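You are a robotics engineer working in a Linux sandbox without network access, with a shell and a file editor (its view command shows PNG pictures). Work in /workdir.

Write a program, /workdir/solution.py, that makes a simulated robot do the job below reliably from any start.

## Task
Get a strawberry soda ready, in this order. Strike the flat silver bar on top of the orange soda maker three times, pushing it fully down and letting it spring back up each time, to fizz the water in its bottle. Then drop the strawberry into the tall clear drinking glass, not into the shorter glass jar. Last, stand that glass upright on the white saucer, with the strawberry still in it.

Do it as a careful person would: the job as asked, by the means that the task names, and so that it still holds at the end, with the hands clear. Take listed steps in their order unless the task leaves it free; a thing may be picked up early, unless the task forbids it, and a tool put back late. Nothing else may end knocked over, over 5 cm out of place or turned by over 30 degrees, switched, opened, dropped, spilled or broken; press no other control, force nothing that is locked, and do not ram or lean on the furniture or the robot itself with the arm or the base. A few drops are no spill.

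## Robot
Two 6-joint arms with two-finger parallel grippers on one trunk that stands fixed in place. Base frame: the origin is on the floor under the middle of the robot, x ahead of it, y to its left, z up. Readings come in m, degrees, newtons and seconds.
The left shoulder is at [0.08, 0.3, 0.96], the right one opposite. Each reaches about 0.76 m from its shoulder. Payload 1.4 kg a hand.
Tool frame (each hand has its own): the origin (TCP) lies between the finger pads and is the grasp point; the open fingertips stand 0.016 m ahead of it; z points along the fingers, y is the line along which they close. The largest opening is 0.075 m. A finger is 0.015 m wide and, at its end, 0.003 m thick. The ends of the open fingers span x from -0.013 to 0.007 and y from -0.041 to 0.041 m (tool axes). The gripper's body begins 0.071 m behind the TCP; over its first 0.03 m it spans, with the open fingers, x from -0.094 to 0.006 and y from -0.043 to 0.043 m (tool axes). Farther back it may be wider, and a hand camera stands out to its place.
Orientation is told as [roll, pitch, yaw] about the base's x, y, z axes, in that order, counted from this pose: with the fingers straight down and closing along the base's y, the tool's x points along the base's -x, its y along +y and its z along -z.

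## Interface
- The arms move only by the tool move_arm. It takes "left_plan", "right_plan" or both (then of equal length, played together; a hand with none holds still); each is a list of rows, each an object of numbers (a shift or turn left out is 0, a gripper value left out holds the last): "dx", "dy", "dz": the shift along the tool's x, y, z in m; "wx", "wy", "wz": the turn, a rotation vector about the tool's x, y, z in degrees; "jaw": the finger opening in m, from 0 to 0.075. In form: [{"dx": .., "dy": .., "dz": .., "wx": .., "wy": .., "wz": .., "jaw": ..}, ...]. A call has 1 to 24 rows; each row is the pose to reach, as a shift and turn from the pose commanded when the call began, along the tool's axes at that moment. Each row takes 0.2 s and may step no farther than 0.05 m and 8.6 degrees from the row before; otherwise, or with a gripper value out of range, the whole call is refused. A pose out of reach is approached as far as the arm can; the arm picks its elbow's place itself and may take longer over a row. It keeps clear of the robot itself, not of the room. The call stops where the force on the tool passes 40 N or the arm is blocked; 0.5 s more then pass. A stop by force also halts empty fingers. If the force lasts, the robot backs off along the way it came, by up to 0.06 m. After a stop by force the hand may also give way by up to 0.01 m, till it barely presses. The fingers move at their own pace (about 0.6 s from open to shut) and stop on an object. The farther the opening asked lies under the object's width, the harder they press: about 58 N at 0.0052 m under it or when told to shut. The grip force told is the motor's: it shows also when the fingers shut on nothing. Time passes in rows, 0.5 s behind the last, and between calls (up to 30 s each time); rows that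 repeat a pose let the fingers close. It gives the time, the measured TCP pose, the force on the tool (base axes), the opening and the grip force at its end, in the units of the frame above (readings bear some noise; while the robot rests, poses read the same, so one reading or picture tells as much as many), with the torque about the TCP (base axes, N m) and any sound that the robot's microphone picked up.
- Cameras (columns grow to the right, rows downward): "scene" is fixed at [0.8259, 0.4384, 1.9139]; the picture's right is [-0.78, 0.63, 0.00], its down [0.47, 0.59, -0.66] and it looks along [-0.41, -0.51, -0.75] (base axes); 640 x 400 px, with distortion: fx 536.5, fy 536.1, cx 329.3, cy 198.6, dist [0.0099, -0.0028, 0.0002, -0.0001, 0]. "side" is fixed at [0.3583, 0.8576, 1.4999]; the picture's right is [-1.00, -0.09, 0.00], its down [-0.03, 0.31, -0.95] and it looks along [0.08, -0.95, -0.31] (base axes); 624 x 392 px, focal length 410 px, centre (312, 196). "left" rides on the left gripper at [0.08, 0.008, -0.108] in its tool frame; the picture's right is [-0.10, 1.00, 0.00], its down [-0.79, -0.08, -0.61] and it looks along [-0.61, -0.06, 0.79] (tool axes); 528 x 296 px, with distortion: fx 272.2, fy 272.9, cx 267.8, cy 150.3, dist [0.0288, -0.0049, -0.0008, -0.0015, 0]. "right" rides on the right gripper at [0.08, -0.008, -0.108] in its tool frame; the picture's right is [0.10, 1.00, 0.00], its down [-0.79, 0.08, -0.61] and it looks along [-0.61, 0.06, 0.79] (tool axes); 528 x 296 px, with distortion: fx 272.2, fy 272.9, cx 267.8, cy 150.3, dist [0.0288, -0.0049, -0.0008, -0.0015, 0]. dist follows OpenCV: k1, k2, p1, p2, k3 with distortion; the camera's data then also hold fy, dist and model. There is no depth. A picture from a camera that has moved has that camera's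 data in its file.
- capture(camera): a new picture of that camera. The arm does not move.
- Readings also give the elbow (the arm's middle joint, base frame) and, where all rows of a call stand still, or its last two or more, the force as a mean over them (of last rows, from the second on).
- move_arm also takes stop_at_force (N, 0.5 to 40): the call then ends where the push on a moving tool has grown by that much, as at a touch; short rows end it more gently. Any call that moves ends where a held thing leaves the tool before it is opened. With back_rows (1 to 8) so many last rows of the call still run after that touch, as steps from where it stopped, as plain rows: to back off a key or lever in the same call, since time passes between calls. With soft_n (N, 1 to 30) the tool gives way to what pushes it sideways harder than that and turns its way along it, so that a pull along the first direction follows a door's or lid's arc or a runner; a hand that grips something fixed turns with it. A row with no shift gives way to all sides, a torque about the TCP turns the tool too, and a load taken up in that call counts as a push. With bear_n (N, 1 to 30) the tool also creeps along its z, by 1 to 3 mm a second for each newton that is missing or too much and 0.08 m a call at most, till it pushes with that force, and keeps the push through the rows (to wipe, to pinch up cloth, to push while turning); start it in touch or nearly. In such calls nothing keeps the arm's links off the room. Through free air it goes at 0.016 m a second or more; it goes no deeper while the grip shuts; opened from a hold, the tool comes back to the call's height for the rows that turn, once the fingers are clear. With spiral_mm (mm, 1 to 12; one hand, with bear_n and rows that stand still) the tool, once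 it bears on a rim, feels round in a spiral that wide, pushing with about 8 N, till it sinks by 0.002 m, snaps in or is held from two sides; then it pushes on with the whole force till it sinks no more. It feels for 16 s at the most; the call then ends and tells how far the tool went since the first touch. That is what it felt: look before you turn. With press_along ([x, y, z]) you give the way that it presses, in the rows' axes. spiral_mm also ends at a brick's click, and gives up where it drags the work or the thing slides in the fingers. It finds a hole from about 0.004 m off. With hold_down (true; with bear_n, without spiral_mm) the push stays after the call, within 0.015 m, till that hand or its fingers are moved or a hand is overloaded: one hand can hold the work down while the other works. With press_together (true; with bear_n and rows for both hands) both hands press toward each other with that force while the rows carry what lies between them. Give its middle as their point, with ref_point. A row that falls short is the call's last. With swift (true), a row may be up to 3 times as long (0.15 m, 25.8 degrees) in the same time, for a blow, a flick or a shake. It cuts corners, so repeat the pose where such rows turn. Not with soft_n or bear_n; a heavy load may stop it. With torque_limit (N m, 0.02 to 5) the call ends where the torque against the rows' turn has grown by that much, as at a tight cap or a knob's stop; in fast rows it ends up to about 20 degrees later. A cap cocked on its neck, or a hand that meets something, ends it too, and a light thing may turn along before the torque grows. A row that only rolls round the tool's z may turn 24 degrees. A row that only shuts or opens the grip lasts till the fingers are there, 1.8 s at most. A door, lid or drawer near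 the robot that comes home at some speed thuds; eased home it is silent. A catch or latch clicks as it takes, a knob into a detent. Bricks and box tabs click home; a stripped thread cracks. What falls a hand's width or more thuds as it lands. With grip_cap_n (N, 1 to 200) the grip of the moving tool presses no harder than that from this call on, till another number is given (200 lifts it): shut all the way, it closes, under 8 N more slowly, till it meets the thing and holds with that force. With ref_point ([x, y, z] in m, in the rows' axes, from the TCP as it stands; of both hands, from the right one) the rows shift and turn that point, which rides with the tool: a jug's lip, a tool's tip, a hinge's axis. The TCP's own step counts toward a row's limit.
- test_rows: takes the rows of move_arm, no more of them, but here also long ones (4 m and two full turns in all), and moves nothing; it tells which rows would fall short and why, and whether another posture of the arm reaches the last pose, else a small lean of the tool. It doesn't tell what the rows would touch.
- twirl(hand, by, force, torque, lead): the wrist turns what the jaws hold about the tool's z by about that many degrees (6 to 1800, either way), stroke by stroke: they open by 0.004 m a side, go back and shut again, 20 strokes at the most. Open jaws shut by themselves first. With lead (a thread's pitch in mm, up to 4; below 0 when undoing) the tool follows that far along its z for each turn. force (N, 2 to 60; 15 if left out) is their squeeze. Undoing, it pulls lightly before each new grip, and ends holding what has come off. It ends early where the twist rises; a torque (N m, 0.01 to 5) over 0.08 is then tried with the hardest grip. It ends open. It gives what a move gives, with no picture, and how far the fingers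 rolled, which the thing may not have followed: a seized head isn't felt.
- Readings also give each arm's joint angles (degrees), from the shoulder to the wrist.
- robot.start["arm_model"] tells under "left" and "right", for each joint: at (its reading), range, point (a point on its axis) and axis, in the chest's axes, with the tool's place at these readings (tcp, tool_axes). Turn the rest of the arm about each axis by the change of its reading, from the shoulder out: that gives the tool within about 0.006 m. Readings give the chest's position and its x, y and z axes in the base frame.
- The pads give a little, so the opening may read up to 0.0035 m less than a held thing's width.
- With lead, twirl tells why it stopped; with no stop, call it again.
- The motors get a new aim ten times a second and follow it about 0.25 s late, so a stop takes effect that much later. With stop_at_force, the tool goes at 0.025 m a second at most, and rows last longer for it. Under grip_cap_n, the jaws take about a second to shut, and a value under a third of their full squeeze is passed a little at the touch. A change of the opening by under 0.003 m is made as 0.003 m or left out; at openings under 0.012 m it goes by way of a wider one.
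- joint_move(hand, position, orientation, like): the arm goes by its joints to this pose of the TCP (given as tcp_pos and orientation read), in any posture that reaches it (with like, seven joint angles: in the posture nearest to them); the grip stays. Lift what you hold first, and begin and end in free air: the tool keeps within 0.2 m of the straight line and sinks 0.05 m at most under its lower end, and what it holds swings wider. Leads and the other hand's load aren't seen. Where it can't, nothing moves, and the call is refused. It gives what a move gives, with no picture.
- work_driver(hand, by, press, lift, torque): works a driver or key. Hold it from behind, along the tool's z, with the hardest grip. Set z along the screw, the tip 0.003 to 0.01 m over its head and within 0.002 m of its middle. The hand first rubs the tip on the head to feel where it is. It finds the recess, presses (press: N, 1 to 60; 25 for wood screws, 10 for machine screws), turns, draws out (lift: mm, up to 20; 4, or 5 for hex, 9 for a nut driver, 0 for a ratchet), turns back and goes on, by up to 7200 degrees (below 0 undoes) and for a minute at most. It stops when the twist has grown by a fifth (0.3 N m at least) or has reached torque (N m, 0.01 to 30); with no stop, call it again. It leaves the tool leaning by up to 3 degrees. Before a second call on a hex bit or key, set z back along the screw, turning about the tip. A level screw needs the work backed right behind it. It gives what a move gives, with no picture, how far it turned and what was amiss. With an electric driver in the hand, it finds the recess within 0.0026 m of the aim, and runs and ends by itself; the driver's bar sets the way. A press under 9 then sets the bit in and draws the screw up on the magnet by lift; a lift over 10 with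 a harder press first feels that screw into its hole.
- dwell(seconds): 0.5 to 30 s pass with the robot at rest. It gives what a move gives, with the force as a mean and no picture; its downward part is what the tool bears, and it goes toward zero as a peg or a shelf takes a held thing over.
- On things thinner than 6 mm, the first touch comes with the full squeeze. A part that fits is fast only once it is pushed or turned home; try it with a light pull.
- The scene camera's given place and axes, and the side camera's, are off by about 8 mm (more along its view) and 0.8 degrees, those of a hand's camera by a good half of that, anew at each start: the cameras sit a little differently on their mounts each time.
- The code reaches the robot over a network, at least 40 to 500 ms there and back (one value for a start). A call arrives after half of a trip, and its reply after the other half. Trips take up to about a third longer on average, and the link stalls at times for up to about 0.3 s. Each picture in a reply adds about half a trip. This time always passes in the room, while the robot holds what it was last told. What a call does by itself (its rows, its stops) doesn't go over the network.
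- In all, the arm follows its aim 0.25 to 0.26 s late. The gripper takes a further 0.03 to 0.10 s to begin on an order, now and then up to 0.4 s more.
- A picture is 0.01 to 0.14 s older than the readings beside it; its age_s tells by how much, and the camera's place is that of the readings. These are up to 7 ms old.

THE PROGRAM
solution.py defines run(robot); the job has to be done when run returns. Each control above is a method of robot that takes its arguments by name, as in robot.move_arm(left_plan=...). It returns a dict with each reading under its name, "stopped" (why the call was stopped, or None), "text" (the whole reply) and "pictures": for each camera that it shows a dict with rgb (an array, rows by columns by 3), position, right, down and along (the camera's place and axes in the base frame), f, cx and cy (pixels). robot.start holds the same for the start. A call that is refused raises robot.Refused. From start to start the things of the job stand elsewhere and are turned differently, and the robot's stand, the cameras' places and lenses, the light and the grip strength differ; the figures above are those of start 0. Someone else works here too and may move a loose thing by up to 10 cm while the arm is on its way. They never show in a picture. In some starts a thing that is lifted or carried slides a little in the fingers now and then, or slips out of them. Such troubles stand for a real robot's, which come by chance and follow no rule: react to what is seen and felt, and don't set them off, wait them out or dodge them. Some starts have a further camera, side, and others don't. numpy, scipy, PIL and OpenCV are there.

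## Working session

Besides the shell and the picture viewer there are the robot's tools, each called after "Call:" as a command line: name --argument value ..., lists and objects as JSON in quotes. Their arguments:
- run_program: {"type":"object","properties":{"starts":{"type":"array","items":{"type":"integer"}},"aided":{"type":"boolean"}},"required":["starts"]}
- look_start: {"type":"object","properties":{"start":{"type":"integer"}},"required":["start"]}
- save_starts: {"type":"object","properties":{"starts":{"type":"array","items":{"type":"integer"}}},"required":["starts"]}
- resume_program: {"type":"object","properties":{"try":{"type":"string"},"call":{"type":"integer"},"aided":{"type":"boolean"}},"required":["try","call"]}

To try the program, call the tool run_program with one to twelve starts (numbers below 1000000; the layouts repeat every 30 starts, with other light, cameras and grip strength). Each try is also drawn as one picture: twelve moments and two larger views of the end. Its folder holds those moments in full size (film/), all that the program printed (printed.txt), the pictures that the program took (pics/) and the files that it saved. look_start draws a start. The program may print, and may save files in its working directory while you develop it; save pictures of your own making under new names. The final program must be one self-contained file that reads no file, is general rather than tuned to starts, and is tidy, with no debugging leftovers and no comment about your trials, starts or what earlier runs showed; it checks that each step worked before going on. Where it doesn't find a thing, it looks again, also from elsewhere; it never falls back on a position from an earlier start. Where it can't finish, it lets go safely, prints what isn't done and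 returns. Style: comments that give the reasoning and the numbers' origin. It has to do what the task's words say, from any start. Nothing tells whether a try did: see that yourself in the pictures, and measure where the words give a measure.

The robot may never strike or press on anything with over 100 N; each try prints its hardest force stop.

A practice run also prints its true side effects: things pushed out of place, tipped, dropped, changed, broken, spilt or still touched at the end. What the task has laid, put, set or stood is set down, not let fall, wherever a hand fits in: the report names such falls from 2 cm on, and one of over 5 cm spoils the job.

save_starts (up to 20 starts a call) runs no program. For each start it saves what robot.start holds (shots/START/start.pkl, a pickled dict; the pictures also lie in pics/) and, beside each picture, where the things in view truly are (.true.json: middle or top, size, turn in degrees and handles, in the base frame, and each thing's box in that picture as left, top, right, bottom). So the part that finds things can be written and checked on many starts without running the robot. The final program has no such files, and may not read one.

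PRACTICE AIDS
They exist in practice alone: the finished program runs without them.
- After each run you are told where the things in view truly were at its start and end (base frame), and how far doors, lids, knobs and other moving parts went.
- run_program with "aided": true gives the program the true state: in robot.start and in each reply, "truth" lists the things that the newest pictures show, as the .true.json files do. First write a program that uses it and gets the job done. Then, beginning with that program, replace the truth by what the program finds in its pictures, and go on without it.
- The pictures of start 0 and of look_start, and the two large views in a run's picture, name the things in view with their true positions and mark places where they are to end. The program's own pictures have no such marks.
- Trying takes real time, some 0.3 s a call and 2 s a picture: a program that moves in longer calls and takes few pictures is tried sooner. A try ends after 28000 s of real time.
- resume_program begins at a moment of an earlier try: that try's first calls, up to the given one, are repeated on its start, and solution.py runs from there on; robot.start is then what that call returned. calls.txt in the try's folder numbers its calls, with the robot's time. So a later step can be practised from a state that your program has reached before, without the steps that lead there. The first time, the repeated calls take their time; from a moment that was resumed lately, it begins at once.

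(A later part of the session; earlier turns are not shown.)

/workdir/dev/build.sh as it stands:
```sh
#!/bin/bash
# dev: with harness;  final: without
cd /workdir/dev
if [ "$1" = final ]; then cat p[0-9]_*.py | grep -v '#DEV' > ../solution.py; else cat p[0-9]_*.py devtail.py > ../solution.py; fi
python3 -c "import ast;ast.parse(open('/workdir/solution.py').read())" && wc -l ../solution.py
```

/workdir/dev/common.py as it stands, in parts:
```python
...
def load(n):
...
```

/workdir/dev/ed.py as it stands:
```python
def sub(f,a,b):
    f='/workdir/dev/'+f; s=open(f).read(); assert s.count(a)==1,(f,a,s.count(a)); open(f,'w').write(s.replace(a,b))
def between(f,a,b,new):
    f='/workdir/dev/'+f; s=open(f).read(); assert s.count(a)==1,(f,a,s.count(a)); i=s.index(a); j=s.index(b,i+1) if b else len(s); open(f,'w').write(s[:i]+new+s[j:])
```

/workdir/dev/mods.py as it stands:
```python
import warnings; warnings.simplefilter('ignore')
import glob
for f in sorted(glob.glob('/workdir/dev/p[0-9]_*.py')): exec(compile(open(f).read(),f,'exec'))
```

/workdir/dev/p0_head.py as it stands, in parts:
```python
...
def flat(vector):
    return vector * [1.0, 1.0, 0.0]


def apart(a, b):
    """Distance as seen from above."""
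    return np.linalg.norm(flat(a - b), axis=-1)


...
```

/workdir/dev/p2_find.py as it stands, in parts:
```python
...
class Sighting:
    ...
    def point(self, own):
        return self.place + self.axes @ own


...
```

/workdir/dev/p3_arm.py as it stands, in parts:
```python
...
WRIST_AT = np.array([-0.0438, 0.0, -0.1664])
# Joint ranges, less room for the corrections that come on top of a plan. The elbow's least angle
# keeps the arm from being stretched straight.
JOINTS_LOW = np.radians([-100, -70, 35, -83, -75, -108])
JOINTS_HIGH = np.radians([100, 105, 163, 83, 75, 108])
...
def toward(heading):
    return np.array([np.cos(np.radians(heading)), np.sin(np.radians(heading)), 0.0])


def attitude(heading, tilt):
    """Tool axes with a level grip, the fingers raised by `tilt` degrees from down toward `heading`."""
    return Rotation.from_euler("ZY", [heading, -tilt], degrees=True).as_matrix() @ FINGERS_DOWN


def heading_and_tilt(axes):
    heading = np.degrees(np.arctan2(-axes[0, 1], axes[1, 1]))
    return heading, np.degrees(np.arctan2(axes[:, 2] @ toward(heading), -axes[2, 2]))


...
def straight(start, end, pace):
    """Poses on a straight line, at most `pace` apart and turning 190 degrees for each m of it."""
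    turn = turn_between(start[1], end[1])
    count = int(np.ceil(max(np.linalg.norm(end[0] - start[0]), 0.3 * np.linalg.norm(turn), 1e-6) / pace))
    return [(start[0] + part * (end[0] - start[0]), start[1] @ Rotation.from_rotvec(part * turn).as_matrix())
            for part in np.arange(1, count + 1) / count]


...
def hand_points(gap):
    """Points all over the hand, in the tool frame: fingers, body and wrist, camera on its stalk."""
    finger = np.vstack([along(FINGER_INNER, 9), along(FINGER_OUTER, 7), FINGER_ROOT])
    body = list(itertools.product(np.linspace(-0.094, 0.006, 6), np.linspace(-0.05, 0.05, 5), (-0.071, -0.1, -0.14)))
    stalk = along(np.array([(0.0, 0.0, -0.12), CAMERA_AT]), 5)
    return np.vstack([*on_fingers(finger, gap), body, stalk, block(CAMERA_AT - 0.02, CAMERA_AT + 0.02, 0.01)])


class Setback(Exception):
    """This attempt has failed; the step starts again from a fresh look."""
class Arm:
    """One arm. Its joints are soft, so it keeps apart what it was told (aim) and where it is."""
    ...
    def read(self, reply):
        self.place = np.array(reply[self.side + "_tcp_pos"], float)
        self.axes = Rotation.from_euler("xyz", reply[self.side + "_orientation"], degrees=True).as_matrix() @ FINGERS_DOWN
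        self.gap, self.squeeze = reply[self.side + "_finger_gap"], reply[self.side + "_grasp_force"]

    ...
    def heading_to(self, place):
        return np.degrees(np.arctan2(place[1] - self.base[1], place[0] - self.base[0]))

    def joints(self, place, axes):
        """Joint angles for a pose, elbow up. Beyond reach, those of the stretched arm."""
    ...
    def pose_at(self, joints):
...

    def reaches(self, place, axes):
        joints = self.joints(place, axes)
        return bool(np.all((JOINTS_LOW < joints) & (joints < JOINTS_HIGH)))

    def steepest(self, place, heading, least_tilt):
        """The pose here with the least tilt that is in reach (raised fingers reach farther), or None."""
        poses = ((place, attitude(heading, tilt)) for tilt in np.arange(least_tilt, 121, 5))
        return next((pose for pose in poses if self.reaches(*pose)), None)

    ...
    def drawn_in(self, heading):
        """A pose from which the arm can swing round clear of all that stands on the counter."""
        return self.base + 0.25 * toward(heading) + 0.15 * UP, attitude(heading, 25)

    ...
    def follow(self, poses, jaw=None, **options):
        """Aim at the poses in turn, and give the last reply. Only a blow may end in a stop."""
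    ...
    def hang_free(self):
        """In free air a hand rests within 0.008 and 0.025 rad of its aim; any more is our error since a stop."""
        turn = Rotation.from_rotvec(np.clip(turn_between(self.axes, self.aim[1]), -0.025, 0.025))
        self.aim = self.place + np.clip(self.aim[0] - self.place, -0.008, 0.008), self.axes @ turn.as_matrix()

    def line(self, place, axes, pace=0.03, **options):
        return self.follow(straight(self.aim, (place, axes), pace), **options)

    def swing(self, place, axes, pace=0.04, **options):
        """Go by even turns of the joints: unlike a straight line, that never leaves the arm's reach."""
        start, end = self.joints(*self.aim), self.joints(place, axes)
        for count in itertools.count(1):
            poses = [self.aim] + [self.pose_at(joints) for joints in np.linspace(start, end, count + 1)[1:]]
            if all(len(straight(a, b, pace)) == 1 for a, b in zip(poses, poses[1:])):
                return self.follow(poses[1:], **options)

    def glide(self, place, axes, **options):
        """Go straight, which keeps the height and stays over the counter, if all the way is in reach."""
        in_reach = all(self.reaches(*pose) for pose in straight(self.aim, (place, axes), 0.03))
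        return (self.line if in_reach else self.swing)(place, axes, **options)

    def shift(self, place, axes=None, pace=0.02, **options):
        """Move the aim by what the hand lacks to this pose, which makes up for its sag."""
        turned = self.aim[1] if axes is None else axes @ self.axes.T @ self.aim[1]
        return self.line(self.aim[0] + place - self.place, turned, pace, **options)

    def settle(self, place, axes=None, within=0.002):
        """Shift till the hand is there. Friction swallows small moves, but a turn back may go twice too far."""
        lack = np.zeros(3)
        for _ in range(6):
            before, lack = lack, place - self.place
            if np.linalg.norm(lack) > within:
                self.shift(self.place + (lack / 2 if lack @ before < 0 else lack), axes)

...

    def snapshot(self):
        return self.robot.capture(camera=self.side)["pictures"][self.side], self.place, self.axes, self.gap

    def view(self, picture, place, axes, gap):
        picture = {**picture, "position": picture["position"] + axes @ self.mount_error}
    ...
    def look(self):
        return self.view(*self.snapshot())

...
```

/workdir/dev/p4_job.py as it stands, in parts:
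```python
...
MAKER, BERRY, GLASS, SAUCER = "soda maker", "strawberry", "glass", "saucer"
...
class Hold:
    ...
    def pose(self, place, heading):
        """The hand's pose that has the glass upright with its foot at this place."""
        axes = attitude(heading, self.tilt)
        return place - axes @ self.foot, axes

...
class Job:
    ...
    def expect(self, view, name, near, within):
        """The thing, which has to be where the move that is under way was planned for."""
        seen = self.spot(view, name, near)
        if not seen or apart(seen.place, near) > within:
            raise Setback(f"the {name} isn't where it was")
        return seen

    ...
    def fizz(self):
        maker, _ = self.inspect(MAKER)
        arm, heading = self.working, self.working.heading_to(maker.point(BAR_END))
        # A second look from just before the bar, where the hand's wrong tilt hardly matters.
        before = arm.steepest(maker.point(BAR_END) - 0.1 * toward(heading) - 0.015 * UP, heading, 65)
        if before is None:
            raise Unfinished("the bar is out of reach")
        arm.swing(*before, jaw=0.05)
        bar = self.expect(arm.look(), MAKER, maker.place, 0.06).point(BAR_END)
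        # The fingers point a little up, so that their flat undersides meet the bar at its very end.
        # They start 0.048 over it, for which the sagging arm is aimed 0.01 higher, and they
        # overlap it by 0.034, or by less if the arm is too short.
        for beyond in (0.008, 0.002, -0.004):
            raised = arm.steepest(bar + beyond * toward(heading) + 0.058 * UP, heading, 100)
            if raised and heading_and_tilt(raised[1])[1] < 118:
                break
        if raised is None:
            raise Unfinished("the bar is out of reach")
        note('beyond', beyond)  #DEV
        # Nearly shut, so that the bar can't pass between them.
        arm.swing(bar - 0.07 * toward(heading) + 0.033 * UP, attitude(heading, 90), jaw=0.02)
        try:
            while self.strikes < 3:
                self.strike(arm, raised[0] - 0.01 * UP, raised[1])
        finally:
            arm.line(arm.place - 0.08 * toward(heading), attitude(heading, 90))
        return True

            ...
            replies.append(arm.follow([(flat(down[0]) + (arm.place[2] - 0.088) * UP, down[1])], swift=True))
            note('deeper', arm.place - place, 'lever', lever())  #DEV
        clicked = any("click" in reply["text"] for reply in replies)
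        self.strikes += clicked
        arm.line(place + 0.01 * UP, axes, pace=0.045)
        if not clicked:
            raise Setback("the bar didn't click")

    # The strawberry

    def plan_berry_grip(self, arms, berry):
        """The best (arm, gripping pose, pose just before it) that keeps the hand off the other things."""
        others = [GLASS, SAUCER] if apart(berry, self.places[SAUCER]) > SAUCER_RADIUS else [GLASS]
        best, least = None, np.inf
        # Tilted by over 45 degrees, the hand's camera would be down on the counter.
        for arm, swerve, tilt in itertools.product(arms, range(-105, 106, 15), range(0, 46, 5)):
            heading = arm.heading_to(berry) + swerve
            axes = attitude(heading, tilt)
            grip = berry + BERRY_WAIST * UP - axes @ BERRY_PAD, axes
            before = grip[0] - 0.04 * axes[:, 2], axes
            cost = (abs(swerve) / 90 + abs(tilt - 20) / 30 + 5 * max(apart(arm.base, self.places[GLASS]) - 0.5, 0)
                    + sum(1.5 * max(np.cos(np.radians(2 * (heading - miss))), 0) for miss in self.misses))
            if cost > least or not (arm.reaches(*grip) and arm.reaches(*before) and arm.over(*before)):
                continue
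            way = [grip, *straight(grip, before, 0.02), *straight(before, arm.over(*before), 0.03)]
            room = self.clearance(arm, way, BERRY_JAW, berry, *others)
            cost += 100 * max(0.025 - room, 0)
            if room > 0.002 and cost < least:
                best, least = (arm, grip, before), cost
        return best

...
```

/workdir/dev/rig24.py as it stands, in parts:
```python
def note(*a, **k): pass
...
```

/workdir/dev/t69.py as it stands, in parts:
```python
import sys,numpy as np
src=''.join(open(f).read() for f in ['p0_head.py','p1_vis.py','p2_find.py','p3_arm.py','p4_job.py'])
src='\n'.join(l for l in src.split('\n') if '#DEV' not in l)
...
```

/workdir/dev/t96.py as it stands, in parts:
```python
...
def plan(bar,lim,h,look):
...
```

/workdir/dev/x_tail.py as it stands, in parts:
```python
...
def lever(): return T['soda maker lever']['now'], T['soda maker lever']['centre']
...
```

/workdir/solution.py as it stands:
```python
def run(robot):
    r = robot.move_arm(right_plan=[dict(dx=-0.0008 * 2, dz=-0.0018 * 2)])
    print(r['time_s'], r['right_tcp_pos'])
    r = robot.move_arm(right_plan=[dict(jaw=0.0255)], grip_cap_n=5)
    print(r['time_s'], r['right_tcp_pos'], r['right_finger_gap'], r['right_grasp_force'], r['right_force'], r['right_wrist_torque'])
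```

```bash
cd /workdir/dev && cp p3_arm.py old/p3_arm_c13.py && cp p4_job.py old/p4_job_c13.py && python3 - <<'E'
from ed import *
sub('p3_arm.py','''# Joint ranges, less room for the corrections that come on top of a plan. The elbow's least angle
# keeps the arm from being stretched straight.
JOINTS_LOW = np.radians([-100, -70, 35, -83, -75, -108])''','''# Joint ranges, less room for the corrections that come on top of a plan. With its elbow at under
# 45 degrees the arm is all but straight, and the hand then lags its readings for a second or so.
JOINTS_LOW = np.radians([-100, -70, 45, -83, -75, -108])''')
sub('p3_arm.py','''    def reaches(self, place, axes):
''','''    def elbow(self, place, axes):
        return np.degrees(self.joints(place, axes)[2])

    def reaches(self, place, axes):
''')
sub('p3_arm.py','''    def snapshot(self):
''','''    def snapshot(self):
        if self.elbow(self.place, self.axes) < 50:  # let a stretched arm catch up with its readings
            self.read(self.robot.dwell(seconds=1.0))
''')
between('p4_job.py','''        before = arm.steepest(maker.point(BAR_END) - 0.1 * toward''','''    # The strawberry
''','''        before = arm.steepest(maker.point(BAR_END) - 0.11 * toward(heading) - 0.015 * UP, heading, 65)
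        if before is None:
            raise Setback("the bar is out of reach")
        arm.swing(*before, jaw=0.05)
        bar = self.expect(arm.look(), MAKER, maker.place, 0.06).point(BAR_END)
        # The fingers point a little up, so that their flat undersides meet the bar at its very end.
        # They start 0.048 over it, and they overlap it by 0.034, or by less if the arm is too short.
        poses = (arm.steepest(bar + beyond * toward(heading) + 0.048 * UP, heading, 100) for beyond in (0.008, 0.002, -0.004))
        raised = next((pose for pose in poses if pose and heading_and_tilt(pose[1])[1] < 118), None)
        if raised is None:
            raise Setback("the bar is out of reach")
        note('beyond', (raised[0] - bar) @ toward(heading))  #DEV
        place, axes = raised
        # Nearly shut, so that the bar can't pass between them; and at their height before they go over it.
        arm.glide(place - 0.08 * toward(heading), axes, jaw=0.02)
        arm.settle(place - 0.05 * toward(heading), within=0.008)
        try:
            while self.strikes < 3:
                place = self.strike(arm, place, axes)
            arm.settle(place, within=0.008)
        finally:
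            arm.shift(arm.place - 0.08 * toward(heading), pace=0.03)
        return True

    def strike(self, arm, place, axes):
        """One blow, from this pose down to the bar's stop. Gives the place to which the hand has risen again."""
        heading, tilt = heading_and_tilt(axes)
        arm.settle(place, within=0.008)
        note('up', arm.place - place, 'lever', lever())  #DEV
        # The bar clicks halfway, and stops 0.02 down, where it needs some 5 N. The soft arm gives that
        # only when held back by up to 0.07, while it yields backward and its wrist by 12 degrees.
        # So it is aimed 0.08 past the stop, and it is no mishap if it then calls itself blocked.
        # Three rows make 0.22 m/s; with two, the hand meets the stop with over 40 N.
        down = arm.aim[0] - 0.13 * UP + 0.012 * toward(heading), attitude(heading, tilt - 12)
        replies = [arm.follow(straight(arm.aim, down, 0.055), swift=True)]
        note('strike', tilt, arm.place - place, 'lever', lever())  #DEV
        if arm.place[2] < place[2] - 0.095:
            raise Setback("the fingers went past the bar")
        if not replies[0]["stopped"] and arm.place[2] < down[0][2] + 0.078:
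            replies.append(arm.follow([(flat(down[0]) + (arm.place[2] - 0.088) * UP, down[1])], swift=True))
            note('deeper', arm.place - place, 'lever', lever())  #DEV
        clicked = any("click" in reply["text"] for reply in replies)
        self.strikes += clicked
        # Up by twice the bar's stroke at least, so that it is free to spring right back.
        place = place + max(arm.place[2] + 0.04 - place[2], 0) * UP
        arm.line(place + 0.01 * UP, axes, pace=0.045)
        arm.hang_free()
        if not clicked:
            raise Setback("the bar didn't click")
        return place

''')
sub('p4_job.py','''            cost = (abs(swerve) / 90 + abs(tilt - 20) / 30 + 5 * max(apart(arm.base, self.places[GLASS]) - 0.5, 0)
''','''            cost = (abs(swerve) / 90 + abs(tilt - 20) / 30 + max(65 - arm.elbow(*grip), 0) / 30
                    + 5 * max(apart(arm.base, self.places[GLASS]) - 0.5, 0)
''')
E
cat > t98.py <<'E'
from mods import *
import pickle
class R: start=pickle.load(open('/workdir/shots/0/start.pkl','rb'))
arms=[Arm(R,s) for s in BASES]
for bar in ([0.64,0.02,1.252],[0.69,0.17,1.252],[0.64,-0.08,1.252],[0.69,0.22,1.252],[0.70,0.222,1.275]):
    bar=np.array(bar); arm=min(arms,key=lambda a:apart(a.base,bar)); h=arm.heading_to(bar)
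    before=arm.steepest(bar-0.11*toward(h)-0.015*UP,h,65)
    r=next(p for p in (arm.steepest(bar+b*toward(h)+0.048*UP,h,100) for b in (0.008,0.002,-0.004)) if p and heading_and_tilt(p[1])[1]<118)
    pre=(r[0]-0.08*toward(h),r[1])
    inr=all(arm.reaches(*p) for p in straight(before,pre,0.03))
    def fw(a,b):
        ps=[arm.pose_at(j) for j in np.linspace(arm.joints(*a),arm.joints(*b),30)]
        return max(((p+hand_points(0.02)@x.T-bar)@toward(h)).max() for p,x in ps)
    print(bar,'tilt',heading_and_tilt(r[1])[1],'straight ok',inr,'fwd in',round(fw(before,pre),3),'fwd out',round(fw(pre,arm.drawn_in(h)),3))
E
python3 t98.py; python3 t97.py | cut -d'|' -f3 | tr '\n' ';'
```

```text
[0.64  0.02  1.252] tilt 110.0 straight ok True fwd in -0.054 fwd out -0.057
[0.69  0.17  1.252] tilt 110.0 straight ok True fwd in -0.054 fwd out -0.057
[ 0.64  -0.08   1.252] tilt 105.00000000000001 straight ok True fwd in -0.054 fwd out -0.056
[0.69  0.22  1.252] tilt 105.0 straight ok True fwd in -0.054 fwd out -0.056
[0.7   0.222 1.275] tilt 115.0 straight ok True fwd in -0.059 fwd out -0.063
 berry ('r', 40, 122) g1 s1 c('r', 115, 81); berry ('l', 40, 124) g1 s1 c('l', 114, 117); berry ('r', 20, 78) g1 s1 c('r', 121, 66); berry ('l', 20, 97) g1 s1 c('l', 97, 117); berry ('l', 20, 85) g1 s1 c('l', 108, 102); berry ('r', 20, 79) g1 s1 c('r', 119, 78); berry ('l', 20, 97) g1 s1 c('l', 100, 123); berry ('l', 25, 65) g1 s1 c('l', 100, 126); berry ('r', 30, 69) g1 s1 c('l', 70, 105); berry ('l', 20, 83) g1 s1 c('l', 69, 123); berry ('l', 20, 112) g1 s1 c('l', 101, 124); berry ('r', 30, 67) g1 s1 c('l', 68, 137); berry ('l', 25, 62) g1 s1 c('l', 101, 126); berry ('r', 20, 73) g1 s1 c('l', 88, 142); berry ('r', 20, 64) g1 s1 c('l', 90, 143); berry ('r', 20, 67) g1 s1 c('l', 88, 135); berry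 ('r', 25, 68) g1 s1 c('r', 133, 99); berry ('l', 45, 117) g1 s1 c('l', 138, 117); berry ('l', 20, 61) g1 s1 c('l', 107, 116); berry ('r', 20, 76) g1 s1 c('l', 83, 133); berry ('r', 20, 68) g1 s1 c('l', 91, 141); berry ('l', 20, 82) g1 s1 c('l', 88, 120); berry ('r', 30, 67) g1 s1 c('l', 96, 109); berry ('r', 20, 64) g1 s1 c('l', 95, 126); berry ('l', 20, 94) g1 s1 c('l', 130, 114); berry ('l', 20, 62) g1 s1 c('l', 121, 100); berry ('r', 20, 65) g1 s1 c('r', 136, 65); berry ('r', 20, 76) g1 s1 c('r', 114, 65); berry ('r', 35, 68) g1 s1 c('l', 75, 110); berry ('l', 25, 68) g1 s1 c('l', 82, 125);
```

```bash
cd /workdir/dev && for i in 12 13 14 15 16 17 18 19 20 21 22 23 24; do echo "== rig$i"; head -c 700 rig$i.py; echo; done; cat rigtail.py | head -30
```

```text
== rig12
import numpy as np, collections, pickle, time
SIDE = 'right'; N = 200; DWELL = 0.7
def scheme(mv):
    return [mv([{'jaw': 0.0255}], grip_cap_n=5)]
def run(robot):
    side = SIDE; T = [robot.start['time_s']]
    def mv(rows, **k):
        r = robot.move_arm(**{side+'_plan': rows}, **k)
        out = (round(r['time_s'] - T[0], 1), round(r[side+'_finger_gap'] * 1000, 1), r[side+'_grasp_force'], 'L' if r['stopped'] else '')
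        T[0] = r['time_s']
        return out
    T[0] = robot.dwell(seconds=DWELL)['time_s']
    log = []; empty = 0
    for i in range(N):
        s = scheme(mv); log.append(s)
        if s[-1][1] < 25.3 and s[-1][2] < 0.6: empty += 1
        if empty >= 2: break
        
== rig13
import numpy as np, collections, pickle, time
SIDE = 'right'
def run(robot):
    side = SIDE; T = [robot.start['time_s']]
    def mv(rows, **k):
        r = robot.move_arm(**{side+'_plan': rows}, **k)
        out = (round(r['time_s'] - T[0], 1), round(r[side+'_finger_gap'] * 1000, 1), r[side+'_grasp_force'], 'L' if r['stopped'] else '')
        T[0] = r['time_s']
        return out
    mv([{'dz': -0.002}]); mv([{'dz': -0.002}])
    print(mv([{'jaw': 0.029}], grip_cap_n=5)); mv([{'jaw': 0.049}])
    aim = 0.0244; empty = 0
    for runup, extra in ((0.018, 0.0007), (0.012, 0.0007), (0.006, 0.0007), (0.006, 0.0), (0.003, 0.0)):
        log = []
        for i in range(24):
            o = mv([{'
== rig14
import numpy as np, collections, pickle, time
SIDE = 'right'
def run(robot):
    side = SIDE; T = [robot.start['time_s']]
    def mv(rows, **k):
        r = robot.move_arm(**{side+'_plan': rows}, **k)
        out = (round(r['time_s'] - T[0], 1), round(r[side+'_finger_gap'] * 1000, 1), r[side+'_grasp_force'], 'L' if r['stopped'] else '')
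        T[0] = r['time_s']
        return out
    w = 0.0229; all_ = []
    for under in (0.0002, 0.0006, 0.0010, 0.0015, 0.0022):
        log = []
        for phase in np.arange(0.0, 0.003, 0.00025):
            for i in range(3):
                o = mv([{'jaw': w - phase + 0.015}])
                s = mv([{'jaw': w - under}], grip_cap_n=5); log.append((o[1]
== rig15
import numpy as np, collections, pickle, time
SIDE = 'right'
def run(robot):
    side = SIDE
    def mv(rows, **k): return robot.move_arm(**{side+'_plan': rows}, **k)
    mv([{'dz': -0.002}]); mv([{'dz': -0.002}])
    r = robot.test_rows(**{side+'_plan': [{'dz': 0.001}]}); print(list(r)[:8], r.get('time_s'))
    sign = 1
    for cap, jaw in ((5, 0.0), (2, 0.0), (5, 0.025)):
        t0 = mv([{'jaw': 0.049}])['time_s']; sign = -sign
        r = mv([{'jaw': jaw, 'dx': sign * 0.0006}], grip_cap_n=cap); out = []
        for i in range(18):
            out.append(f"{r['time_s']-t0:.1f}:{r[side+'_finger_gap']*1000:.1f}/{r[side+'_grasp_force']}")
            r = robot.capture(camera=side)
        pr
== rig16
import numpy as np, collections, pickle, time
N = 75
def run(robot):
    side = min(('left', 'right'), key=lambda s: robot.start[s + '_tcp_pos'][2]); T = [robot.start['time_s']]
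    def mv(rows, **k):
        r = robot.move_arm(**{side+'_plan': rows}, **k)
        out = (round(r['time_s'] - T[0], 1), round(r[side+'_finger_gap'] * 1000, 1), r[side+'_grasp_force'], 'L' if r['stopped'] else '')
        T[0] = r['time_s']
        return out
    mv([{'dz': -0.002}])
    mv([{'jaw': 0.032}], grip_cap_n=5)
    log = []; empty = 0; rng = np.random.default_rng(1)
    for i in range(N):
        aim = rng.uniform(0.0242, 0.0258)
        a = mv([{'jaw': aim + 0.006}])
        b = mv([{'jaw': a[1] / 1000
== rig17
import numpy as np, collections, pickle, time
def run(robot):
    side = 'left'; T = [robot.start['time_s']]
    def rd(r):
        out = (round(r['time_s'] - T[0], 1), round(r[side+'_finger_gap'] * 1000, 1)); T[0] = r['time_s']; return out
    def mv(rows, **k): return rd(robot.move_arm(**{side+'_plan': rows}, **k))
    for cap in (5, 200):
        for d in (1.2, 1.7, 2.4, 2.9, 3.1, 3.5, 4.1, 4.6, 5.2, 6.1, 7.1):
            out = []
            for i in range(4):
                mv([{'jaw': 0.040}], grip_cap_n=cap); mv([{'jaw': 0.030}]); g = rd(robot.dwell(seconds=1))[1]
                a = mv([{'jaw': (g - d) / 1000}]); b = rd(robot.dwell(seconds=1.5))
                out.append(f'{g}:{g-
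== rig18
import numpy as np, collections, pickle, time
CASES = ((5, 0.026), (2, 0.026), (1, 0.026), (2, 0.0255), (1, 0.0255)); N = 70
def run(robot):
    side = min(('left', 'right'), key=lambda s: robot.start[s + '_tcp_pos'][2]); T = [robot.start['time_s']]
    def mv(rows, **k):
        r = robot.move_arm(**{side+'_plan': rows}, **k)
        out = (round(r['time_s'] - T[0], 1), round(r[side+'_finger_gap'] * 1000, 1), r[side+'_grasp_force'], 'L' if r['stopped'] else '')
        T[0] = r['time_s']
        return out
    mv([{'dz': -0.002}]); rng = np.random.default_rng(2); empty = 0; all_ = []
    for cap, order in CASES:
        log = []
        for i in range(N):
            o = mv([{'jaw': rng.uni
== rig19
import numpy as np, collections, pickle, time
N = 120; D = 0.0027
def run(robot):
    side = min(('left', 'right'), key=lambda s: robot.start[s + '_tcp_pos'][2]); T = [robot.start['time_s']]
    def mv(rows, **k):
        r = robot.move_arm(**{side+'_plan': rows}, **k)
        out = (round(r['time_s'] - T[0], 1), round(r[side+'_finger_gap'] * 1000, 1), r[side+'_grasp_force'], 'L' if r['stopped'] else '')
        T[0] = r['time_s']
        return out
    mv([{'dz': -0.002}])
    mv([{'jaw': 0.036}], grip_cap_n=200)
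    log = []; empty = 0; rng = np.random.default_rng(1)
    for i in range(N):
        aim = rng.uniform(0.0248, 0.0266)
        a = mv([{'jaw': aim + 0.004}], grip_cap_n=200)
    
== rig20
import numpy as np, collections, pickle, time
N = 80; D = 0.0026
def run(robot):
    side = min(('left', 'right'), key=lambda s: robot.start[s + '_tcp_pos'][2]); T = [robot.start['time_s']]
    def mv(rows, **k):
        r = robot.move_arm(**{side+'_plan': rows}, **k)
        out = (round(r['time_s'] - T[0], 1), round(r[side+'_finger_gap'] * 1000, 1), r[side+'_grasp_force'], 'L' if r['stopped'] else '')
        T[0] = r['time_s']
        return out
    mv([{'dz': -0.002}])
    log = []; rng = np.random.default_rng(1)
    for i in range(N):
        a = mv([{'jaw': rng.uniform(0.0295, 0.0305)}], grip_cap_n=200); steps = []
        for k in range(14):
            c = mv([{'jaw': a[1] / 1000 - D
== rig21

def note(*a, **k): pass
def run(robot):
    arm = Arm(robot, "left"); arm.mount_error = np.array([0.0, 0.0, 0.0])
    def series(tag, n=7):
        t0 = robot_time[0]
        shots = [arm.snapshot() for _ in range(n)]
        r = robot.dwell(seconds=0.5); arm.read(r); out = []
        for s in shots:
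            v = arm.view(*s); m = find_makers(v, np.array([0.77, 0.23, 0.85]), 0.05)[0]
            out.append(f"{1000*m.point(BAR_END)[2]-1200:.0f}({np.degrees(np.arcsin(s[0]['along'][2])):.1f})")
        print(tag, 'elbow', r['left_joint angles'][3], 'dt', round((r['time_s'] - t0 - 0.5) / n, 2), *out)
    robot_time = [robot.start['time_s']]
    def go(p, a): robot_time[0] = arm.line(p, a)['t
== rig22

def note(*a, **k): pass
def run(robot):
    arm = Arm(robot, "left")
    arm.line(flat(arm.place) - [0.005, 0, 0] + max(arm.place[2], 1.01) * UP, attitude(0, 5))
    arm.swing(*arm.drawn_in(0)); arm.swing(*arm.drawn_in(80))
    for z, tilt in ((1.2, 65), (1.27, 105), (1.27, 115), (0.91, 20), (1.055, 25), (0.95, 55)):
        arm.swing(*arm.drawn_in(80))
        print('z', z, 'tilt', tilt)
        for e in (62, 55, 50, 45, 40, 35):
            rs = np.arange(0.2, 0.8, 0.0005); axes = attitude(80, tilt)
            places = [flat(arm.base) + r * toward(80) + z * UP for r in rs]
            p = places[int(np.argmin([abs(np.degrees(arm.joints(q, axes)[2]) - e) for q in places]))]
            r 
== rig23

def note(*a, **k): pass
def run(robot):
    arm = Arm(robot, "left")
    def grey(): return cv2.cvtColor(robot.capture(camera='left')['pictures']['left']['rgb'], cv2.COLOR_RGB2GRAY)[:110].astype(np.float32)
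    arm.line(arm.place - 0.04 * toward(-6), attitude(-6, 70))
    def pose(e, z=1.197, tilt=65, h=-6):
        rs = np.arange(0.2, 0.8, 0.0002); axes = attitude(h, tilt)
        places = [flat(arm.base) + r * toward(h) + z * UP for r in rs]
        return places[int(np.argmin([abs(np.degrees(arm.joints(q, axes)[2]) - e) for q in places]))], axes
    for e0, e1, rows in ((77, 35, 4), (77, 35, 6), (77, 35, 12), (77, 45, 3), (77, 55, 2), (55, 35, 1), (55, 35, 3), (35, 55, 1), (60, 45, 1), (
== rig24

def note(*a, **k): pass
ROWS = [{'dx': -0.033714779178533896, 'dy': -0.0013513449686295405, 'dz': 0.018461450951281176, 'wx': 0.27303807025167837, 'wy': -2.9972766417036154, 'wz': 0.13098995449682413, 'jaw': 0.05}, {'dx': -0.06453383196937101, 'dy': -0.002641001871789217, 'dz': 0.038116055970758664, 'wx': 0.5339665213739393, 'wy': -5.995897717448244, 'wz': 0.27580286375841434, 'jaw': 0.05}, {'dx': -0.09221909311754287, 'dy': -0.0038597316496394125, 'dz': 0.0586404607401483, 'wx': 0.782471851503661, 'wy': -8.99579840420242, 'wz': 0.4341788791421213, 'jaw': 0.05}, {'dx': -0.11657064004892219, 'dy': -0.004999366976686228, 'dz': 0.07969262025323834, 'wx': 1.0182405023275767, 'wy': -11.996913717


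def note(*a, **k): pass
class Rb:
    def __init__(s, r): s.r = r; s.start = r.start; s.last = r.start; s.prev = None
    def move_arm(s, **k):
        s.prev = s.last; s.last = s.r.move_arm(**k); return s.last
def run(robot):
    side = max(BASES, key=lambda s: robot.start[s + '_tcp_pos'][2]); rb = Rb(robot)
    arm = Arm(rb, side); place, axes = arm.place.copy(), arm.axes.copy()
    heading, tilt = heading_and_tilt(axes)
    for depth, rows in CASES:
        start = arm.place - place; t0 = heading_and_tilt(arm.axes)[1]
        down = arm.aim[0] - depth * UP + 0.012 * toward(heading), attitude(heading, tilt - 12)
        r = arm.follow(straight(arm.aim, down, (np.hypot(depth, 0.012) + 1e-4) / rows), swift=True)
        lev = [t.get('now') for t in r['truth'] if 'lever' in t['name']]
        print(depth, rows, 'from', (start * 1000).round().astype(int), round(t0), 'lag', round((arm.place - down[0])[2] * 1000), 'went', round((place[2] - arm.place[2]) * 1000), 'Fz', r[side + '_force'][2], lev, (r['stopped'] or '')[11:16], (r['stopped'] or '')[30:46], 'click' * ('click' in r['text']), 'dt', round(r['time_s'] - rb.prev['time_s'], 1),
              'dq', (np.array(r[side + '_joint angles']) - np.degrees(np.insert(arm.joints(*down), 2, 0))).round()[[1, 3, 4]])
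        arm.line(place + 0.01 * UP, axes, pace=0.045)
        arm.hang_free(); arm.line(place - 0.05 * toward(heading), axes); arm.shift(place, pace=0.03); arm.settle(place, within=0.004)
CASES = [(0.08, 2), (0.08, 2), (0.09, 2), (0.10, 2), (0.10, 2), (0.10, 3), (0.11, 2), (0.11, 2), (0.11, 3), (0.12, 2), (0.12, 2), (0.13, 2), (0.13, 3), (0.13, 5), (0.10, 5), (0.15, 3)]
```

```bash
cd /workdir/dev && ./build.sh
```

```text
1401 ../solution.py
```

Call:
run_program --starts '[36,66,25,26,41,52,33,38]' --aided true

```text
start 36: the program ran to its end; ended at 293 s after 263 calls; force stops 0; side effects: none; picture: runs/108_start36/film.png
truly, at the start (base frame, m): soda maker lever middle [0.766, 0.22, 1.245], turned to -0.0 degrees (shut 0.0, open 8.0); strawberry middle [0.459, 0.263, 0.905], turned 101.0 degrees; water glass middle [0.55, 0.098, 0.945], turned -168.0 degrees; saucer middle [0.492, 0.396, 0.902], turned -27.0 degrees; berry bowl middle [0.53, -0.5, 0.916], turned 90.0 degrees; spoon drawer middle [0.601, -0.135, 0.748], slid to 0.0 (shut 0.0, open 0.359); utensil drawer middle [0.6, 0.45, 0.748], slid to 0.0 (shut 0.0, open 0.359); scrub brush middle [0.51, 0.64, 0.925], turned 90.0 degrees; ice maker water jug middle [0.709, -0.256, 0.995], turned -90.0 degrees; soda maker bottle middle [0.73, 0.22, 1.012], turned -90.0 degrees; ice bin middle [0.71, -0.144, 0.965], turned -90.0 degrees
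truly, at the end (base frame, m): soda maker lever middle [0.766, 0.22, 1.245], turned to -0.0 degrees (shut 0.0, open 8.0); strawberry middle [0.509, 0.406, 0.921], turned 106.0 degrees; water glass middle [0.495, 0.402, 0.95], turned -146.0 degrees; saucer middle [0.492, 0.396, 0.902], turned -27.0 degrees; berry bowl middle [0.53, -0.5, 0.916], turned 90.0 degrees; scrub brush middle [0.51, 0.64, 0.925], turned 90.0 degrees
truly, parts that move: soda maker lever turns from 0 (shut) to 8 (open) degrees: -0 at the start, -0 to 1.7 on the way, -0 at the end; spoon drawer slides from 0 (shut) to 359 (open) mm: 0 at the start, 0 to 0 on the way, 0 at the end; utensil drawer slides from 0 (shut) to 359 (open) mm: 0 at the start, 0 to 0 on the way, 0 at the end; soda maker seal slides from 0 (shut) to 8 (open) mm: -0 at the start, -0 to 1.6 on the way, -0 at the end; ice maker button slides from 0 (shut) to 4 (open) mm: -0 at the start, -0 to -0 on the way, -0 at the end; water filter tap turns from 0 (shut) to 90 (open) degrees: -0 at the start, -0 to -0 on the way, -0 at the end; yogurt maker button slides from 0 (shut) to 4 (open) mm: -0 at the start, -0 to -0 on the way, -0 at the end
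cpu 66

start 66: the program ran to its end; ended at 256 s after 210 calls; force stops 0; side effects: none; picture: runs/108_start66/film.png
truly, at the start (base frame, m): soda maker lever middle [0.766, 0.22, 1.245], turned to -0.0 degrees (shut 0.0, open 8.0); strawberry middle [0.459, 0.263, 0.905], turned 101.0 degrees; water glass middle [0.55, 0.098, 0.945], turned -168.0 degrees; saucer middle [0.492, 0.396, 0.902], turned -27.0 degrees; berry bowl middle [0.53, -0.5, 0.916], turned 90.0 degrees; spoon drawer middle [0.601, -0.135, 0.748], slid to 0.0 (shut 0.0, open 0.359); utensil drawer middle [0.6, 0.45, 0.748], slid to 0.0 (shut 0.0, open 0.359); scrub brush middle [0.51, 0.64, 0.925], turned 90.0 degrees; ice maker water jug middle [0.709, -0.256, 0.995], turned -90.0 degrees; soda maker bottle middle [0.73, 0.22, 1.012], turned -90.0 degrees; ice bin middle [0.71, -0.144, 0.965], turned -90.0 degrees
truly, at the end (base frame, m): soda maker lever middle [0.766, 0.22, 1.245], turned to -0.0 degrees (shut 0.0, open 8.0); strawberry middle [0.509, 0.4, 0.92], turned 107.0 degrees; water glass middle [0.495, 0.402, 0.95], turned -142.0 degrees; saucer middle [0.492, 0.396, 0.902], turned -27.0 degrees; berry bowl middle [0.53, -0.5, 0.916], turned 90.0 degrees; scrub brush middle [0.51, 0.64, 0.925], turned 90.0 degrees
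truly, parts that move: soda maker lever turns from 0 (shut) to 8 (open) degrees: -0 at the start, -0 to 1.7 on the way, -0 at the end; spoon drawer slides from 0 (shut) to 359 (open) mm: 0 at the start, 0 to 0 on the way, 0 at the end; utensil drawer slides from 0 (shut) to 359 (open) mm: 0 at the start, 0 to 0 on the way, 0 at the end; soda maker seal slides from 0 (shut) to 8 (open) mm: -0 at the start, -0 to 1.6 on the way, -0 at the end; ice maker button slides from 0 (shut) to 4 (open) mm: -0 at the start, -0 to -0 on the way, -0 at the end; water filter tap turns from 0 (shut) to 90 (open) degrees: -0 at the start, -0 to -0 on the way, -0 at the end; yogurt maker button slides from 0 (shut) to 4 (open) mm: -0 at the start, -0 to -0 on the way, -0 at the end; wrap drawer slides from 0 (shut) to 359 (open) mm: 0 at the start, 0 to 0 on the way, 0 at the end
cpu 59

start 25: the program ran to its end; ended at 253 s after 167 calls; force stops 0; side effects: none; picture: runs/108_start25/film.png
truly, at the start (base frame, m): soda maker lever middle [0.766, 0.17, 1.245], turned to -0.0 degrees (shut 0.0, open 8.0); strawberry middle [0.552, 0.246, 0.905], turned -150.0 degrees; water glass middle [0.469, 0.112, 0.945], turned -172.0 degrees; saucer middle [0.583, 0.383, 0.902], turned 3.0 degrees; berry bowl middle [0.53, -0.55, 0.916], turned 90.0 degrees; spoon drawer middle [0.601, -0.185, 0.748], slid to 0.0 (shut 0.0, open 0.359); utensil drawer middle [0.6, 0.4, 0.748], slid to 0.0 (shut 0.0, open 0.359); scrub brush middle [0.51, 0.59, 0.925], turned 90.0 degrees; ice maker water jug middle [0.709, -0.306, 0.995], turned -90.0 degrees; ice bin middle [0.71, -0.194, 0.965], turned -90.0 degrees
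truly, at the end (base frame, m): soda maker lever middle [0.766, 0.17, 1.245], turned to -0.0 degrees (shut 0.0, open 8.0); strawberry middle [0.595, 0.379, 0.92], turned -126.0 degrees; water glass middle [0.585, 0.376, 0.95], turned -143.0 degrees; saucer middle [0.583, 0.383, 0.902], turned 3.0 degrees; berry bowl middle [0.53, -0.55, 0.916], turned 90.0 degrees; scrub brush middle [0.51, 0.59, 0.925], turned 90.0 degrees; ice maker button middle [0.676, -0.31, 1.15], slid to -0.0 (shut 0.0, open 0.004)
truly, parts that move: soda maker lever turns from 0 (shut) to 8 (open) degrees: -0 at the start, -0 to 7.3 on the way, -0 at the end; spoon drawer slides from 0 (shut) to 359 (open) mm: 0 at the start, 0 to 0 on the way, 0 at the end; utensil drawer slides from 0 (shut) to 359 (open) mm: 0 at the start, 0 to 0 on the way, 0 at the end; water filter tap turns from 0 (shut) to 90 (open) degrees: -0 at the start, -0 to -0 on the way, -0 at the end; soda maker seal slides from 0 (shut) to 8 (open) mm: -0 at the start, -0 to 6.8 on the way, -0 at the end; ice maker button slides from 0 (shut) to 4 (open) mm: -0 at the start, -0 to -0 on the way, -0 at the end; yogurt maker button slides from 0 (shut) to 4 (open) mm: -0 at the start, -0 to -0 on the way, -0 at the end; wrap drawer slides from 0 (shut) to 359 (open) mm: 0 at the start, 0 to 0 on the way, 0 at the end
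cpu 55

start 26: the program ran to its end; ended at 270 s after 183 calls; force stops 0; side effects: none; picture: runs/108_start26/film.png
truly, at the start (base frame, m): soda maker lever middle [0.716, 0.02, 1.245], turned to -0.0 degrees (shut 0.0, open 8.0); strawberry middle [0.441, 0.008, 0.905], turned 3.0 degrees; water glass middle [0.436, -0.24, 0.945], turned -96.0 degrees; saucer middle [0.498, 0.148, 0.902], turned 105.0 degrees; scrub brush middle [0.46, 0.44, 0.925], turned 90.0 degrees; spoon drawer middle [0.551, -0.335, 0.748], slid to 0.0 (shut 0.0, open 0.359); utensil drawer middle [0.55, 0.25, 0.748], slid to 0.0 (shut 0.0, open 0.359); yogurt jar middle [0.53, 0.58, 0.933], turned -90.0 degrees; ice bin middle [0.66, -0.344, 0.965], turned -90.0 degrees; ice maker water jug middle [0.659, -0.456, 0.995], turned -90.0 degrees; yogurt maker button middle [0.638, 0.53, 0.934], slid to -0.0 (shut 0.0, open 0.004); filtered water jug middle [0.715, 0.3, 0.964], turned -90.0 degrees; gravity water filter middle [0.73, 0.3, 0.989], turned -90.0 degrees; wrap drawer middle [0.545, 0.25, 0.518], slid to 0.0 (shut 0.0, open 0.359)
truly, at the end (base frame, m): soda maker lever middle [0.716, 0.019, 1.245], turned to -0.0 degrees (shut 0.0, open 8.0); strawberry middle [0.497, 0.147, 0.919], turned 6.0 degrees; water glass middle [0.497, 0.152, 0.95], turned -64.0 degrees; saucer middle [0.498, 0.148, 0.902], turned 105.0 degrees; scrub brush middle [0.46, 0.44, 0.925], turned 90.0 degrees; yogurt jar middle [0.53, 0.58, 0.933], turned -90.0 degrees; ice maker button middle [0.626, -0.46, 1.15], slid to -0.0 (shut 0.0, open 0.004); berry bowl middle [0.48, -0.7, 0.916], turned 90.0 degrees; ice maker water jug middle [0.659, -0.456, 0.995],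 turned -90.0 degrees; yogurt maker button middle [0.638, 0.53, 0.934], slid to -0.0 (shut 0.0, open 0.004); yogurt starter cup middle [0.5, 0.74, 0.92], turned 90.0 degrees; ice bin middle [0.66, -0.344, 0.965], turned -90.0 degrees
truly, parts that move: soda maker lever turns from 0 (shut) to 8 (open) degrees: -0 at the start, -0 to 1.4 on the way, -0 at the end; spoon drawer slides from 0 (shut) to 359 (open) mm: 0 at the start, 0 to 0 on the way, 0 at the end; utensil drawer slides from 0 (shut) to 359 (open) mm: 0 at the start, 0 to 0 on the way, 0 at the end; yogurt maker button slides from 0 (shut) to 4 (open) mm: -0 at the start, -0 to -0 on the way, -0 at the end; wrap drawer slides from 0 (shut) to 359 (open) mm: 0 at the start, 0 to 0 on the way, 0 at the end; ice maker button slides from 0 (shut) to 4 (open) mm: -0 at the start, -0 to -0 on the way, -0 at the end; water filter tap turns from 0 (shut) to 90 (open) degrees: -0 at the start, -0 to -0 on the way, -0 at the end; soda maker seal slides from 0 (shut) to 8 (open) mm: -0 at the start, -0 to 1.3 on the way, -0 at the end
cpu 61

start 41: the program ran to its end; ended at 246 s after 174 calls; force stops 0; side effects: none; picture: runs/108_start41/film.png
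truly, at the start (base frame, m): soda maker lever middle [0.716, 0.02, 1.245], turned to -0.0 degrees (shut 0.0, open 8.0); strawberry middle [0.471, 0.039, 0.905], turned 8.0 degrees; water glass middle [0.495, -0.141, 0.945], turned 120.0 degrees; saucer middle [0.424, 0.22, 0.902], turned 73.0 degrees; scrub brush middle [0.46, 0.44, 0.925], turned 90.0 degrees; spoon drawer middle [0.551, -0.335, 0.748], slid to 0.0 (shut 0.0, open 0.359); utensil drawer middle [0.55, 0.25, 0.748], slid to 0.0 (shut 0.0, open 0.359); yogurt jar middle [0.53, 0.58, 0.933], turned -90.0 degrees; ice bin middle [0.66, -0.344, 0.965], turned -90.0 degrees; ice maker water jug middle [0.659, -0.456, 0.995], turned -90.0 degrees; yogurt maker button middle [0.638, 0.53, 0.934], slid to -0.0 (shut 0.0, open 0.004); filtered water jug middle [0.715, 0.3, 0.964], turned -90.0 degrees; gravity water filter middle [0.73, 0.3, 0.989], turned -90.0 degrees; wrap drawer middle [0.545, 0.25, 0.518], slid to 0.0 (shut 0.0, open 0.359)
truly, at the end (base frame, m): soda maker lever middle [0.716, 0.019, 1.245], turned to -0.0 degrees (shut 0.0, open 8.0); strawberry middle [0.436, 0.232, 0.921], turned 16.0 degrees; water glass middle [0.426, 0.223, 0.95], turned 166.0 degrees; saucer middle [0.424, 0.22, 0.902], turned 73.0 degrees; scrub brush middle [0.46, 0.44, 0.925], turned 90.0 degrees; yogurt jar middle [0.53, 0.58, 0.933], turned -90.0 degrees; berry bowl middle [0.48, -0.7, 0.916], turned 90.0 degrees; yogurt maker button middle [0.638, 0.53, 0.934], slid to -0.0 (shut 0.0, open 0.004); ice maker water jug middle [0.659, -0.456, 0.995], turned -90.0 degrees; yogurt starter cup middle [0.5, 0.74, 0.92], turned 90.0 degrees
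truly, parts that move: soda maker lever turns from 0 (shut) to 8 (open) degrees: -0 at the start, -0 to 7.3 on the way, -0 at the end; spoon drawer slides from 0 (shut) to 359 (open) mm: 0 at the start, 0 to 0 on the way, 0 at the end; utensil drawer slides from 0 (shut) to 359 (open) mm: 0 at the start, 0 to 0 on the way, 0 at the end; yogurt maker button slides from 0 (shut) to 4 (open) mm: -0 at the start, -0 to -0 on the way, -0 at the end; wrap drawer slides from 0 (shut) to 359 (open) mm: 0 at the start, 0 to 0 on the way, 0 at the end; water filter tap turns from 0 (shut) to 90 (open) degrees: -0 at the start, -0 to -0 on the way, -0 at the end; soda maker seal slides from 0 (shut) to 8 (open) mm: -0 at the start, -0 to 6.8 on the way, -0 at the end; ice maker button slides from 0 (shut) to 4 (open) mm: -0 at the start, -0 to -0 on the way, -0 at the end
cpu 58

start 52: the program ran to its end; ended at 203 s after 129 calls; force stops 0; side effects: none; picture: runs/108_start52/film.png
truly, at the start (base frame, m): soda maker lever middle [0.716, 0.02, 1.245], turned to -0.0 degrees (shut 0.0, open 8.0); strawberry middle [0.5, -0.026, 0.905], turned -40.0 degrees; water glass middle [0.388, -0.132, 0.945], turned 135.0 degrees; saucer middle [0.518, 0.106, 0.902], turned -1.0 degrees; scrub brush middle [0.46, 0.44, 0.925], turned 90.0 degrees; utensil drawer middle [0.55, 0.25, 0.748], slid to 0.0 (shut 0.0, open 0.359); spoon drawer middle [0.551, -0.335, 0.748], slid to 0.0 (shut 0.0, open 0.359); ice bin middle [0.66, -0.344, 0.965], turned -90.0 degrees; ice maker water jug middle [0.659, -0.456, 0.995], turned -90.0 degrees; filtered water jug middle [0.715, 0.3, 0.964], turned -90.0 degrees; gravity water filter middle [0.73, 0.3, 0.989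], turned -90.0 degrees; berry bowl middle [0.48, -0.7, 0.916], turned 90.0 degrees; wrap drawer middle [0.545, 0.25, 0.518], slid to 0.0 (shut 0.0, open 0.359)
truly, at the end (base frame, m): soda maker lever middle [0.716, 0.02, 1.245], turned to -0.0 degrees (shut 0.0, open 8.0); strawberry middle [0.5, -0.026, 0.905], turned -40.0 degrees; water glass middle [0.388, -0.132, 0.945], turned 135.0 degrees; saucer middle [0.518, 0.106, 0.902], turned -1.0 degrees; berry bowl middle [0.48, -0.7, 0.916], turned 90.0 degrees; ice maker water jug middle [0.659, -0.456, 0.995], turned -90.0 degrees
truly, parts that move: soda maker lever turns from 0 (shut) to 8 (open) degrees: -0 at the start, -0 to -0 on the way, -0 at the end; utensil drawer slides from 0 (shut) to 359 (open) mm: 0 at the start, 0 to 0 on the way, 0 at the end; spoon drawer slides from 0 (shut) to 359 (open) mm: 0 at the start, 0 to 0 on the way, 0 at the end; wrap drawer slides from 0 (shut) to 359 (open) mm: 0 at the start, 0 to 0 on the way, 0 at the end; water filter tap turns from 0 (shut) to 90 (open) degrees: -0 at the start, -0 to -0 on the way, -0 at the end; yogurt maker button slides from 0 (shut) to 4 (open) mm: -0 at the start, -0 to -0 on the way, -0 at the end; soda maker seal slides from 0 (shut) to 8 (open) mm: -0 at the start, -0 to -0 on the way, -0 at the end; ice maker button slides from 0 (shut) to 4 (open) mm: -0 at the start, -0 to -0 on the way, -0 at the end
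Not done: strike the bar three times; drop the strawberry into the glass; stand the glass on the saucer (the bar is out of reach).
cpu 59

start 33: the program ran to its end; ended at 288 s after 193 calls; force stops 0; side effects: none; picture: runs/108_start33/film.png
truly, at the start (base frame, m): soda maker lever middle [0.766, 0.17, 1.245], turned to -0.0 degrees (shut 0.0, open 8.0); strawberry middle [0.434, 0.155, 0.905], turned -83.0 degrees; water glass middle [0.574, 0.131, 0.945], turned -166.0 degrees; saucer middle [0.525, 0.315, 0.902], turned 166.0 degrees; berry bowl middle [0.53, -0.55, 0.916], turned 90.0 degrees; utensil drawer middle [0.6, 0.4, 0.748], slid to 0.0 (shut 0.0, open 0.359); spoon drawer middle [0.601, -0.185, 0.748], slid to 0.0 (shut 0.0, open 0.359); scrub brush middle [0.51, 0.59, 0.925], turned 90.0 degrees; ice maker water jug middle [0.709, -0.306, 0.995], turned -90.0 degrees; ice bin middle [0.71, -0.194, 0.965], turned -90.0 degrees
truly, at the end (base frame, m): soda maker lever middle [0.766, 0.17, 1.245], turned to -0.0 degrees (shut 0.0, open 8.0); strawberry middle [0.529, 0.315, 0.919], turned -9.0 degrees; water glass middle [0.526, 0.315, 0.95], turned -145.0 degrees; saucer middle [0.525, 0.315, 0.902], turned 166.0 degrees; scrub brush middle [0.51, 0.59, 0.925], turned 90.0 degrees; berry bowl middle [0.53, -0.55, 0.916], turned 90.0 degrees; ice maker button middle [0.676, -0.31, 1.15], slid to -0.0 (shut 0.0, open 0.004)
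truly, parts that move: soda maker lever turns from 0 (shut) to 8 (open) degrees: -0 at the start, -0 to 7.3 on the way, -0 at the end; utensil drawer slides from 0 (shut) to 359 (open) mm: 0 at the start, 0 to 0 on the way, 0 at the end; spoon drawer slides from 0 (shut) to 359 (open) mm: 0 at the start, 0 to 0 on the way, 0 at the end; soda maker seal slides from 0 (shut) to 8 (open) mm: -0 at the start, -0 to 6.8 on the way, -0 at the end; ice maker button slides from 0 (shut) to 4 (open) mm: -0 at the start, -0 to -0 on the way, -0 at the end; water filter tap turns from 0 (shut) to 90 (open) degrees: -0 at the start, -0 to -0 on the way, -0 at the end; yogurt maker button slides from 0 (shut) to 4 (open) mm: -0 at the start, -0 to -0 on the way, -0 at the end
cpu 56

start 38: the program ran to its end; ended at 250 s after 187 calls; force stops 0; side effects: none; picture: runs/108_start38/film.png
truly, at the start (base frame, m): soda maker lever middle [0.766, 0.17, 1.245], turned to -0.0 degrees (shut 0.0, open 8.0); strawberry middle [0.449, 0.058, 0.905], turned 106.0 degrees; water glass middle [0.548, -0.074, 0.945], turned -32.0 degrees; saucer middle [0.564, 0.209, 0.902], turned 97.0 degrees; berry bowl middle [0.53, -0.55, 0.916], turned 90.0 degrees; utensil drawer middle [0.6, 0.4, 0.748], slid to 0.0 (shut 0.0, open 0.359); spoon drawer middle [0.601, -0.185, 0.748], slid to 0.0 (shut 0.0, open 0.359); scrub brush middle [0.51, 0.59, 0.925], turned 90.0 degrees; ice maker water jug middle [0.709, -0.306, 0.995], turned -90.0 degrees; ice bin middle [0.71, -0.194, 0.965], turned -90.0 degrees
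truly, at the end (base frame, m): soda maker lever middle [0.766, 0.17, 1.245], turned to -0.0 degrees (shut 0.0, open 8.0); strawberry middle [0.565, 0.205, 0.919], turned 113.0 degrees; water glass middle [0.569, 0.209, 0.95], turned -8.0 degrees; saucer middle [0.564, 0.209, 0.902], turned 97.0 degrees; scrub brush middle [0.51, 0.59, 0.925], turned 90.0 degrees; berry bowl middle [0.53, -0.55, 0.916], turned 90.0 degrees; ice maker button middle [0.676, -0.31, 1.15], slid to -0.0 (shut 0.0, open 0.004)
truly, parts that move: soda maker lever turns from 0 (shut) to 8 (open) degrees: -0 at the start, -0 to 7.3 on the way, -0 at the end; utensil drawer slides from 0 (shut) to 359 (open) mm: 0 at the start, 0 to 0 on the way, 0 at the end; spoon drawer slides from 0 (shut) to 359 (open) mm: 0 at the start, 0 to 0 on the way, 0 at the end; water filter tap turns from 0 (shut) to 90 (open) degrees: -0 at the start, -0 to -0 on the way, -0 at the end; soda maker seal slides from 0 (shut) to 8 (open) mm: -0 at the start, -0 to 6.8 on the way, -0 at the end; ice maker button slides from 0 (shut) to 4 (open) mm: -0 at the start, -0 to -0 on the way, -0 at the end
cpu 52
```

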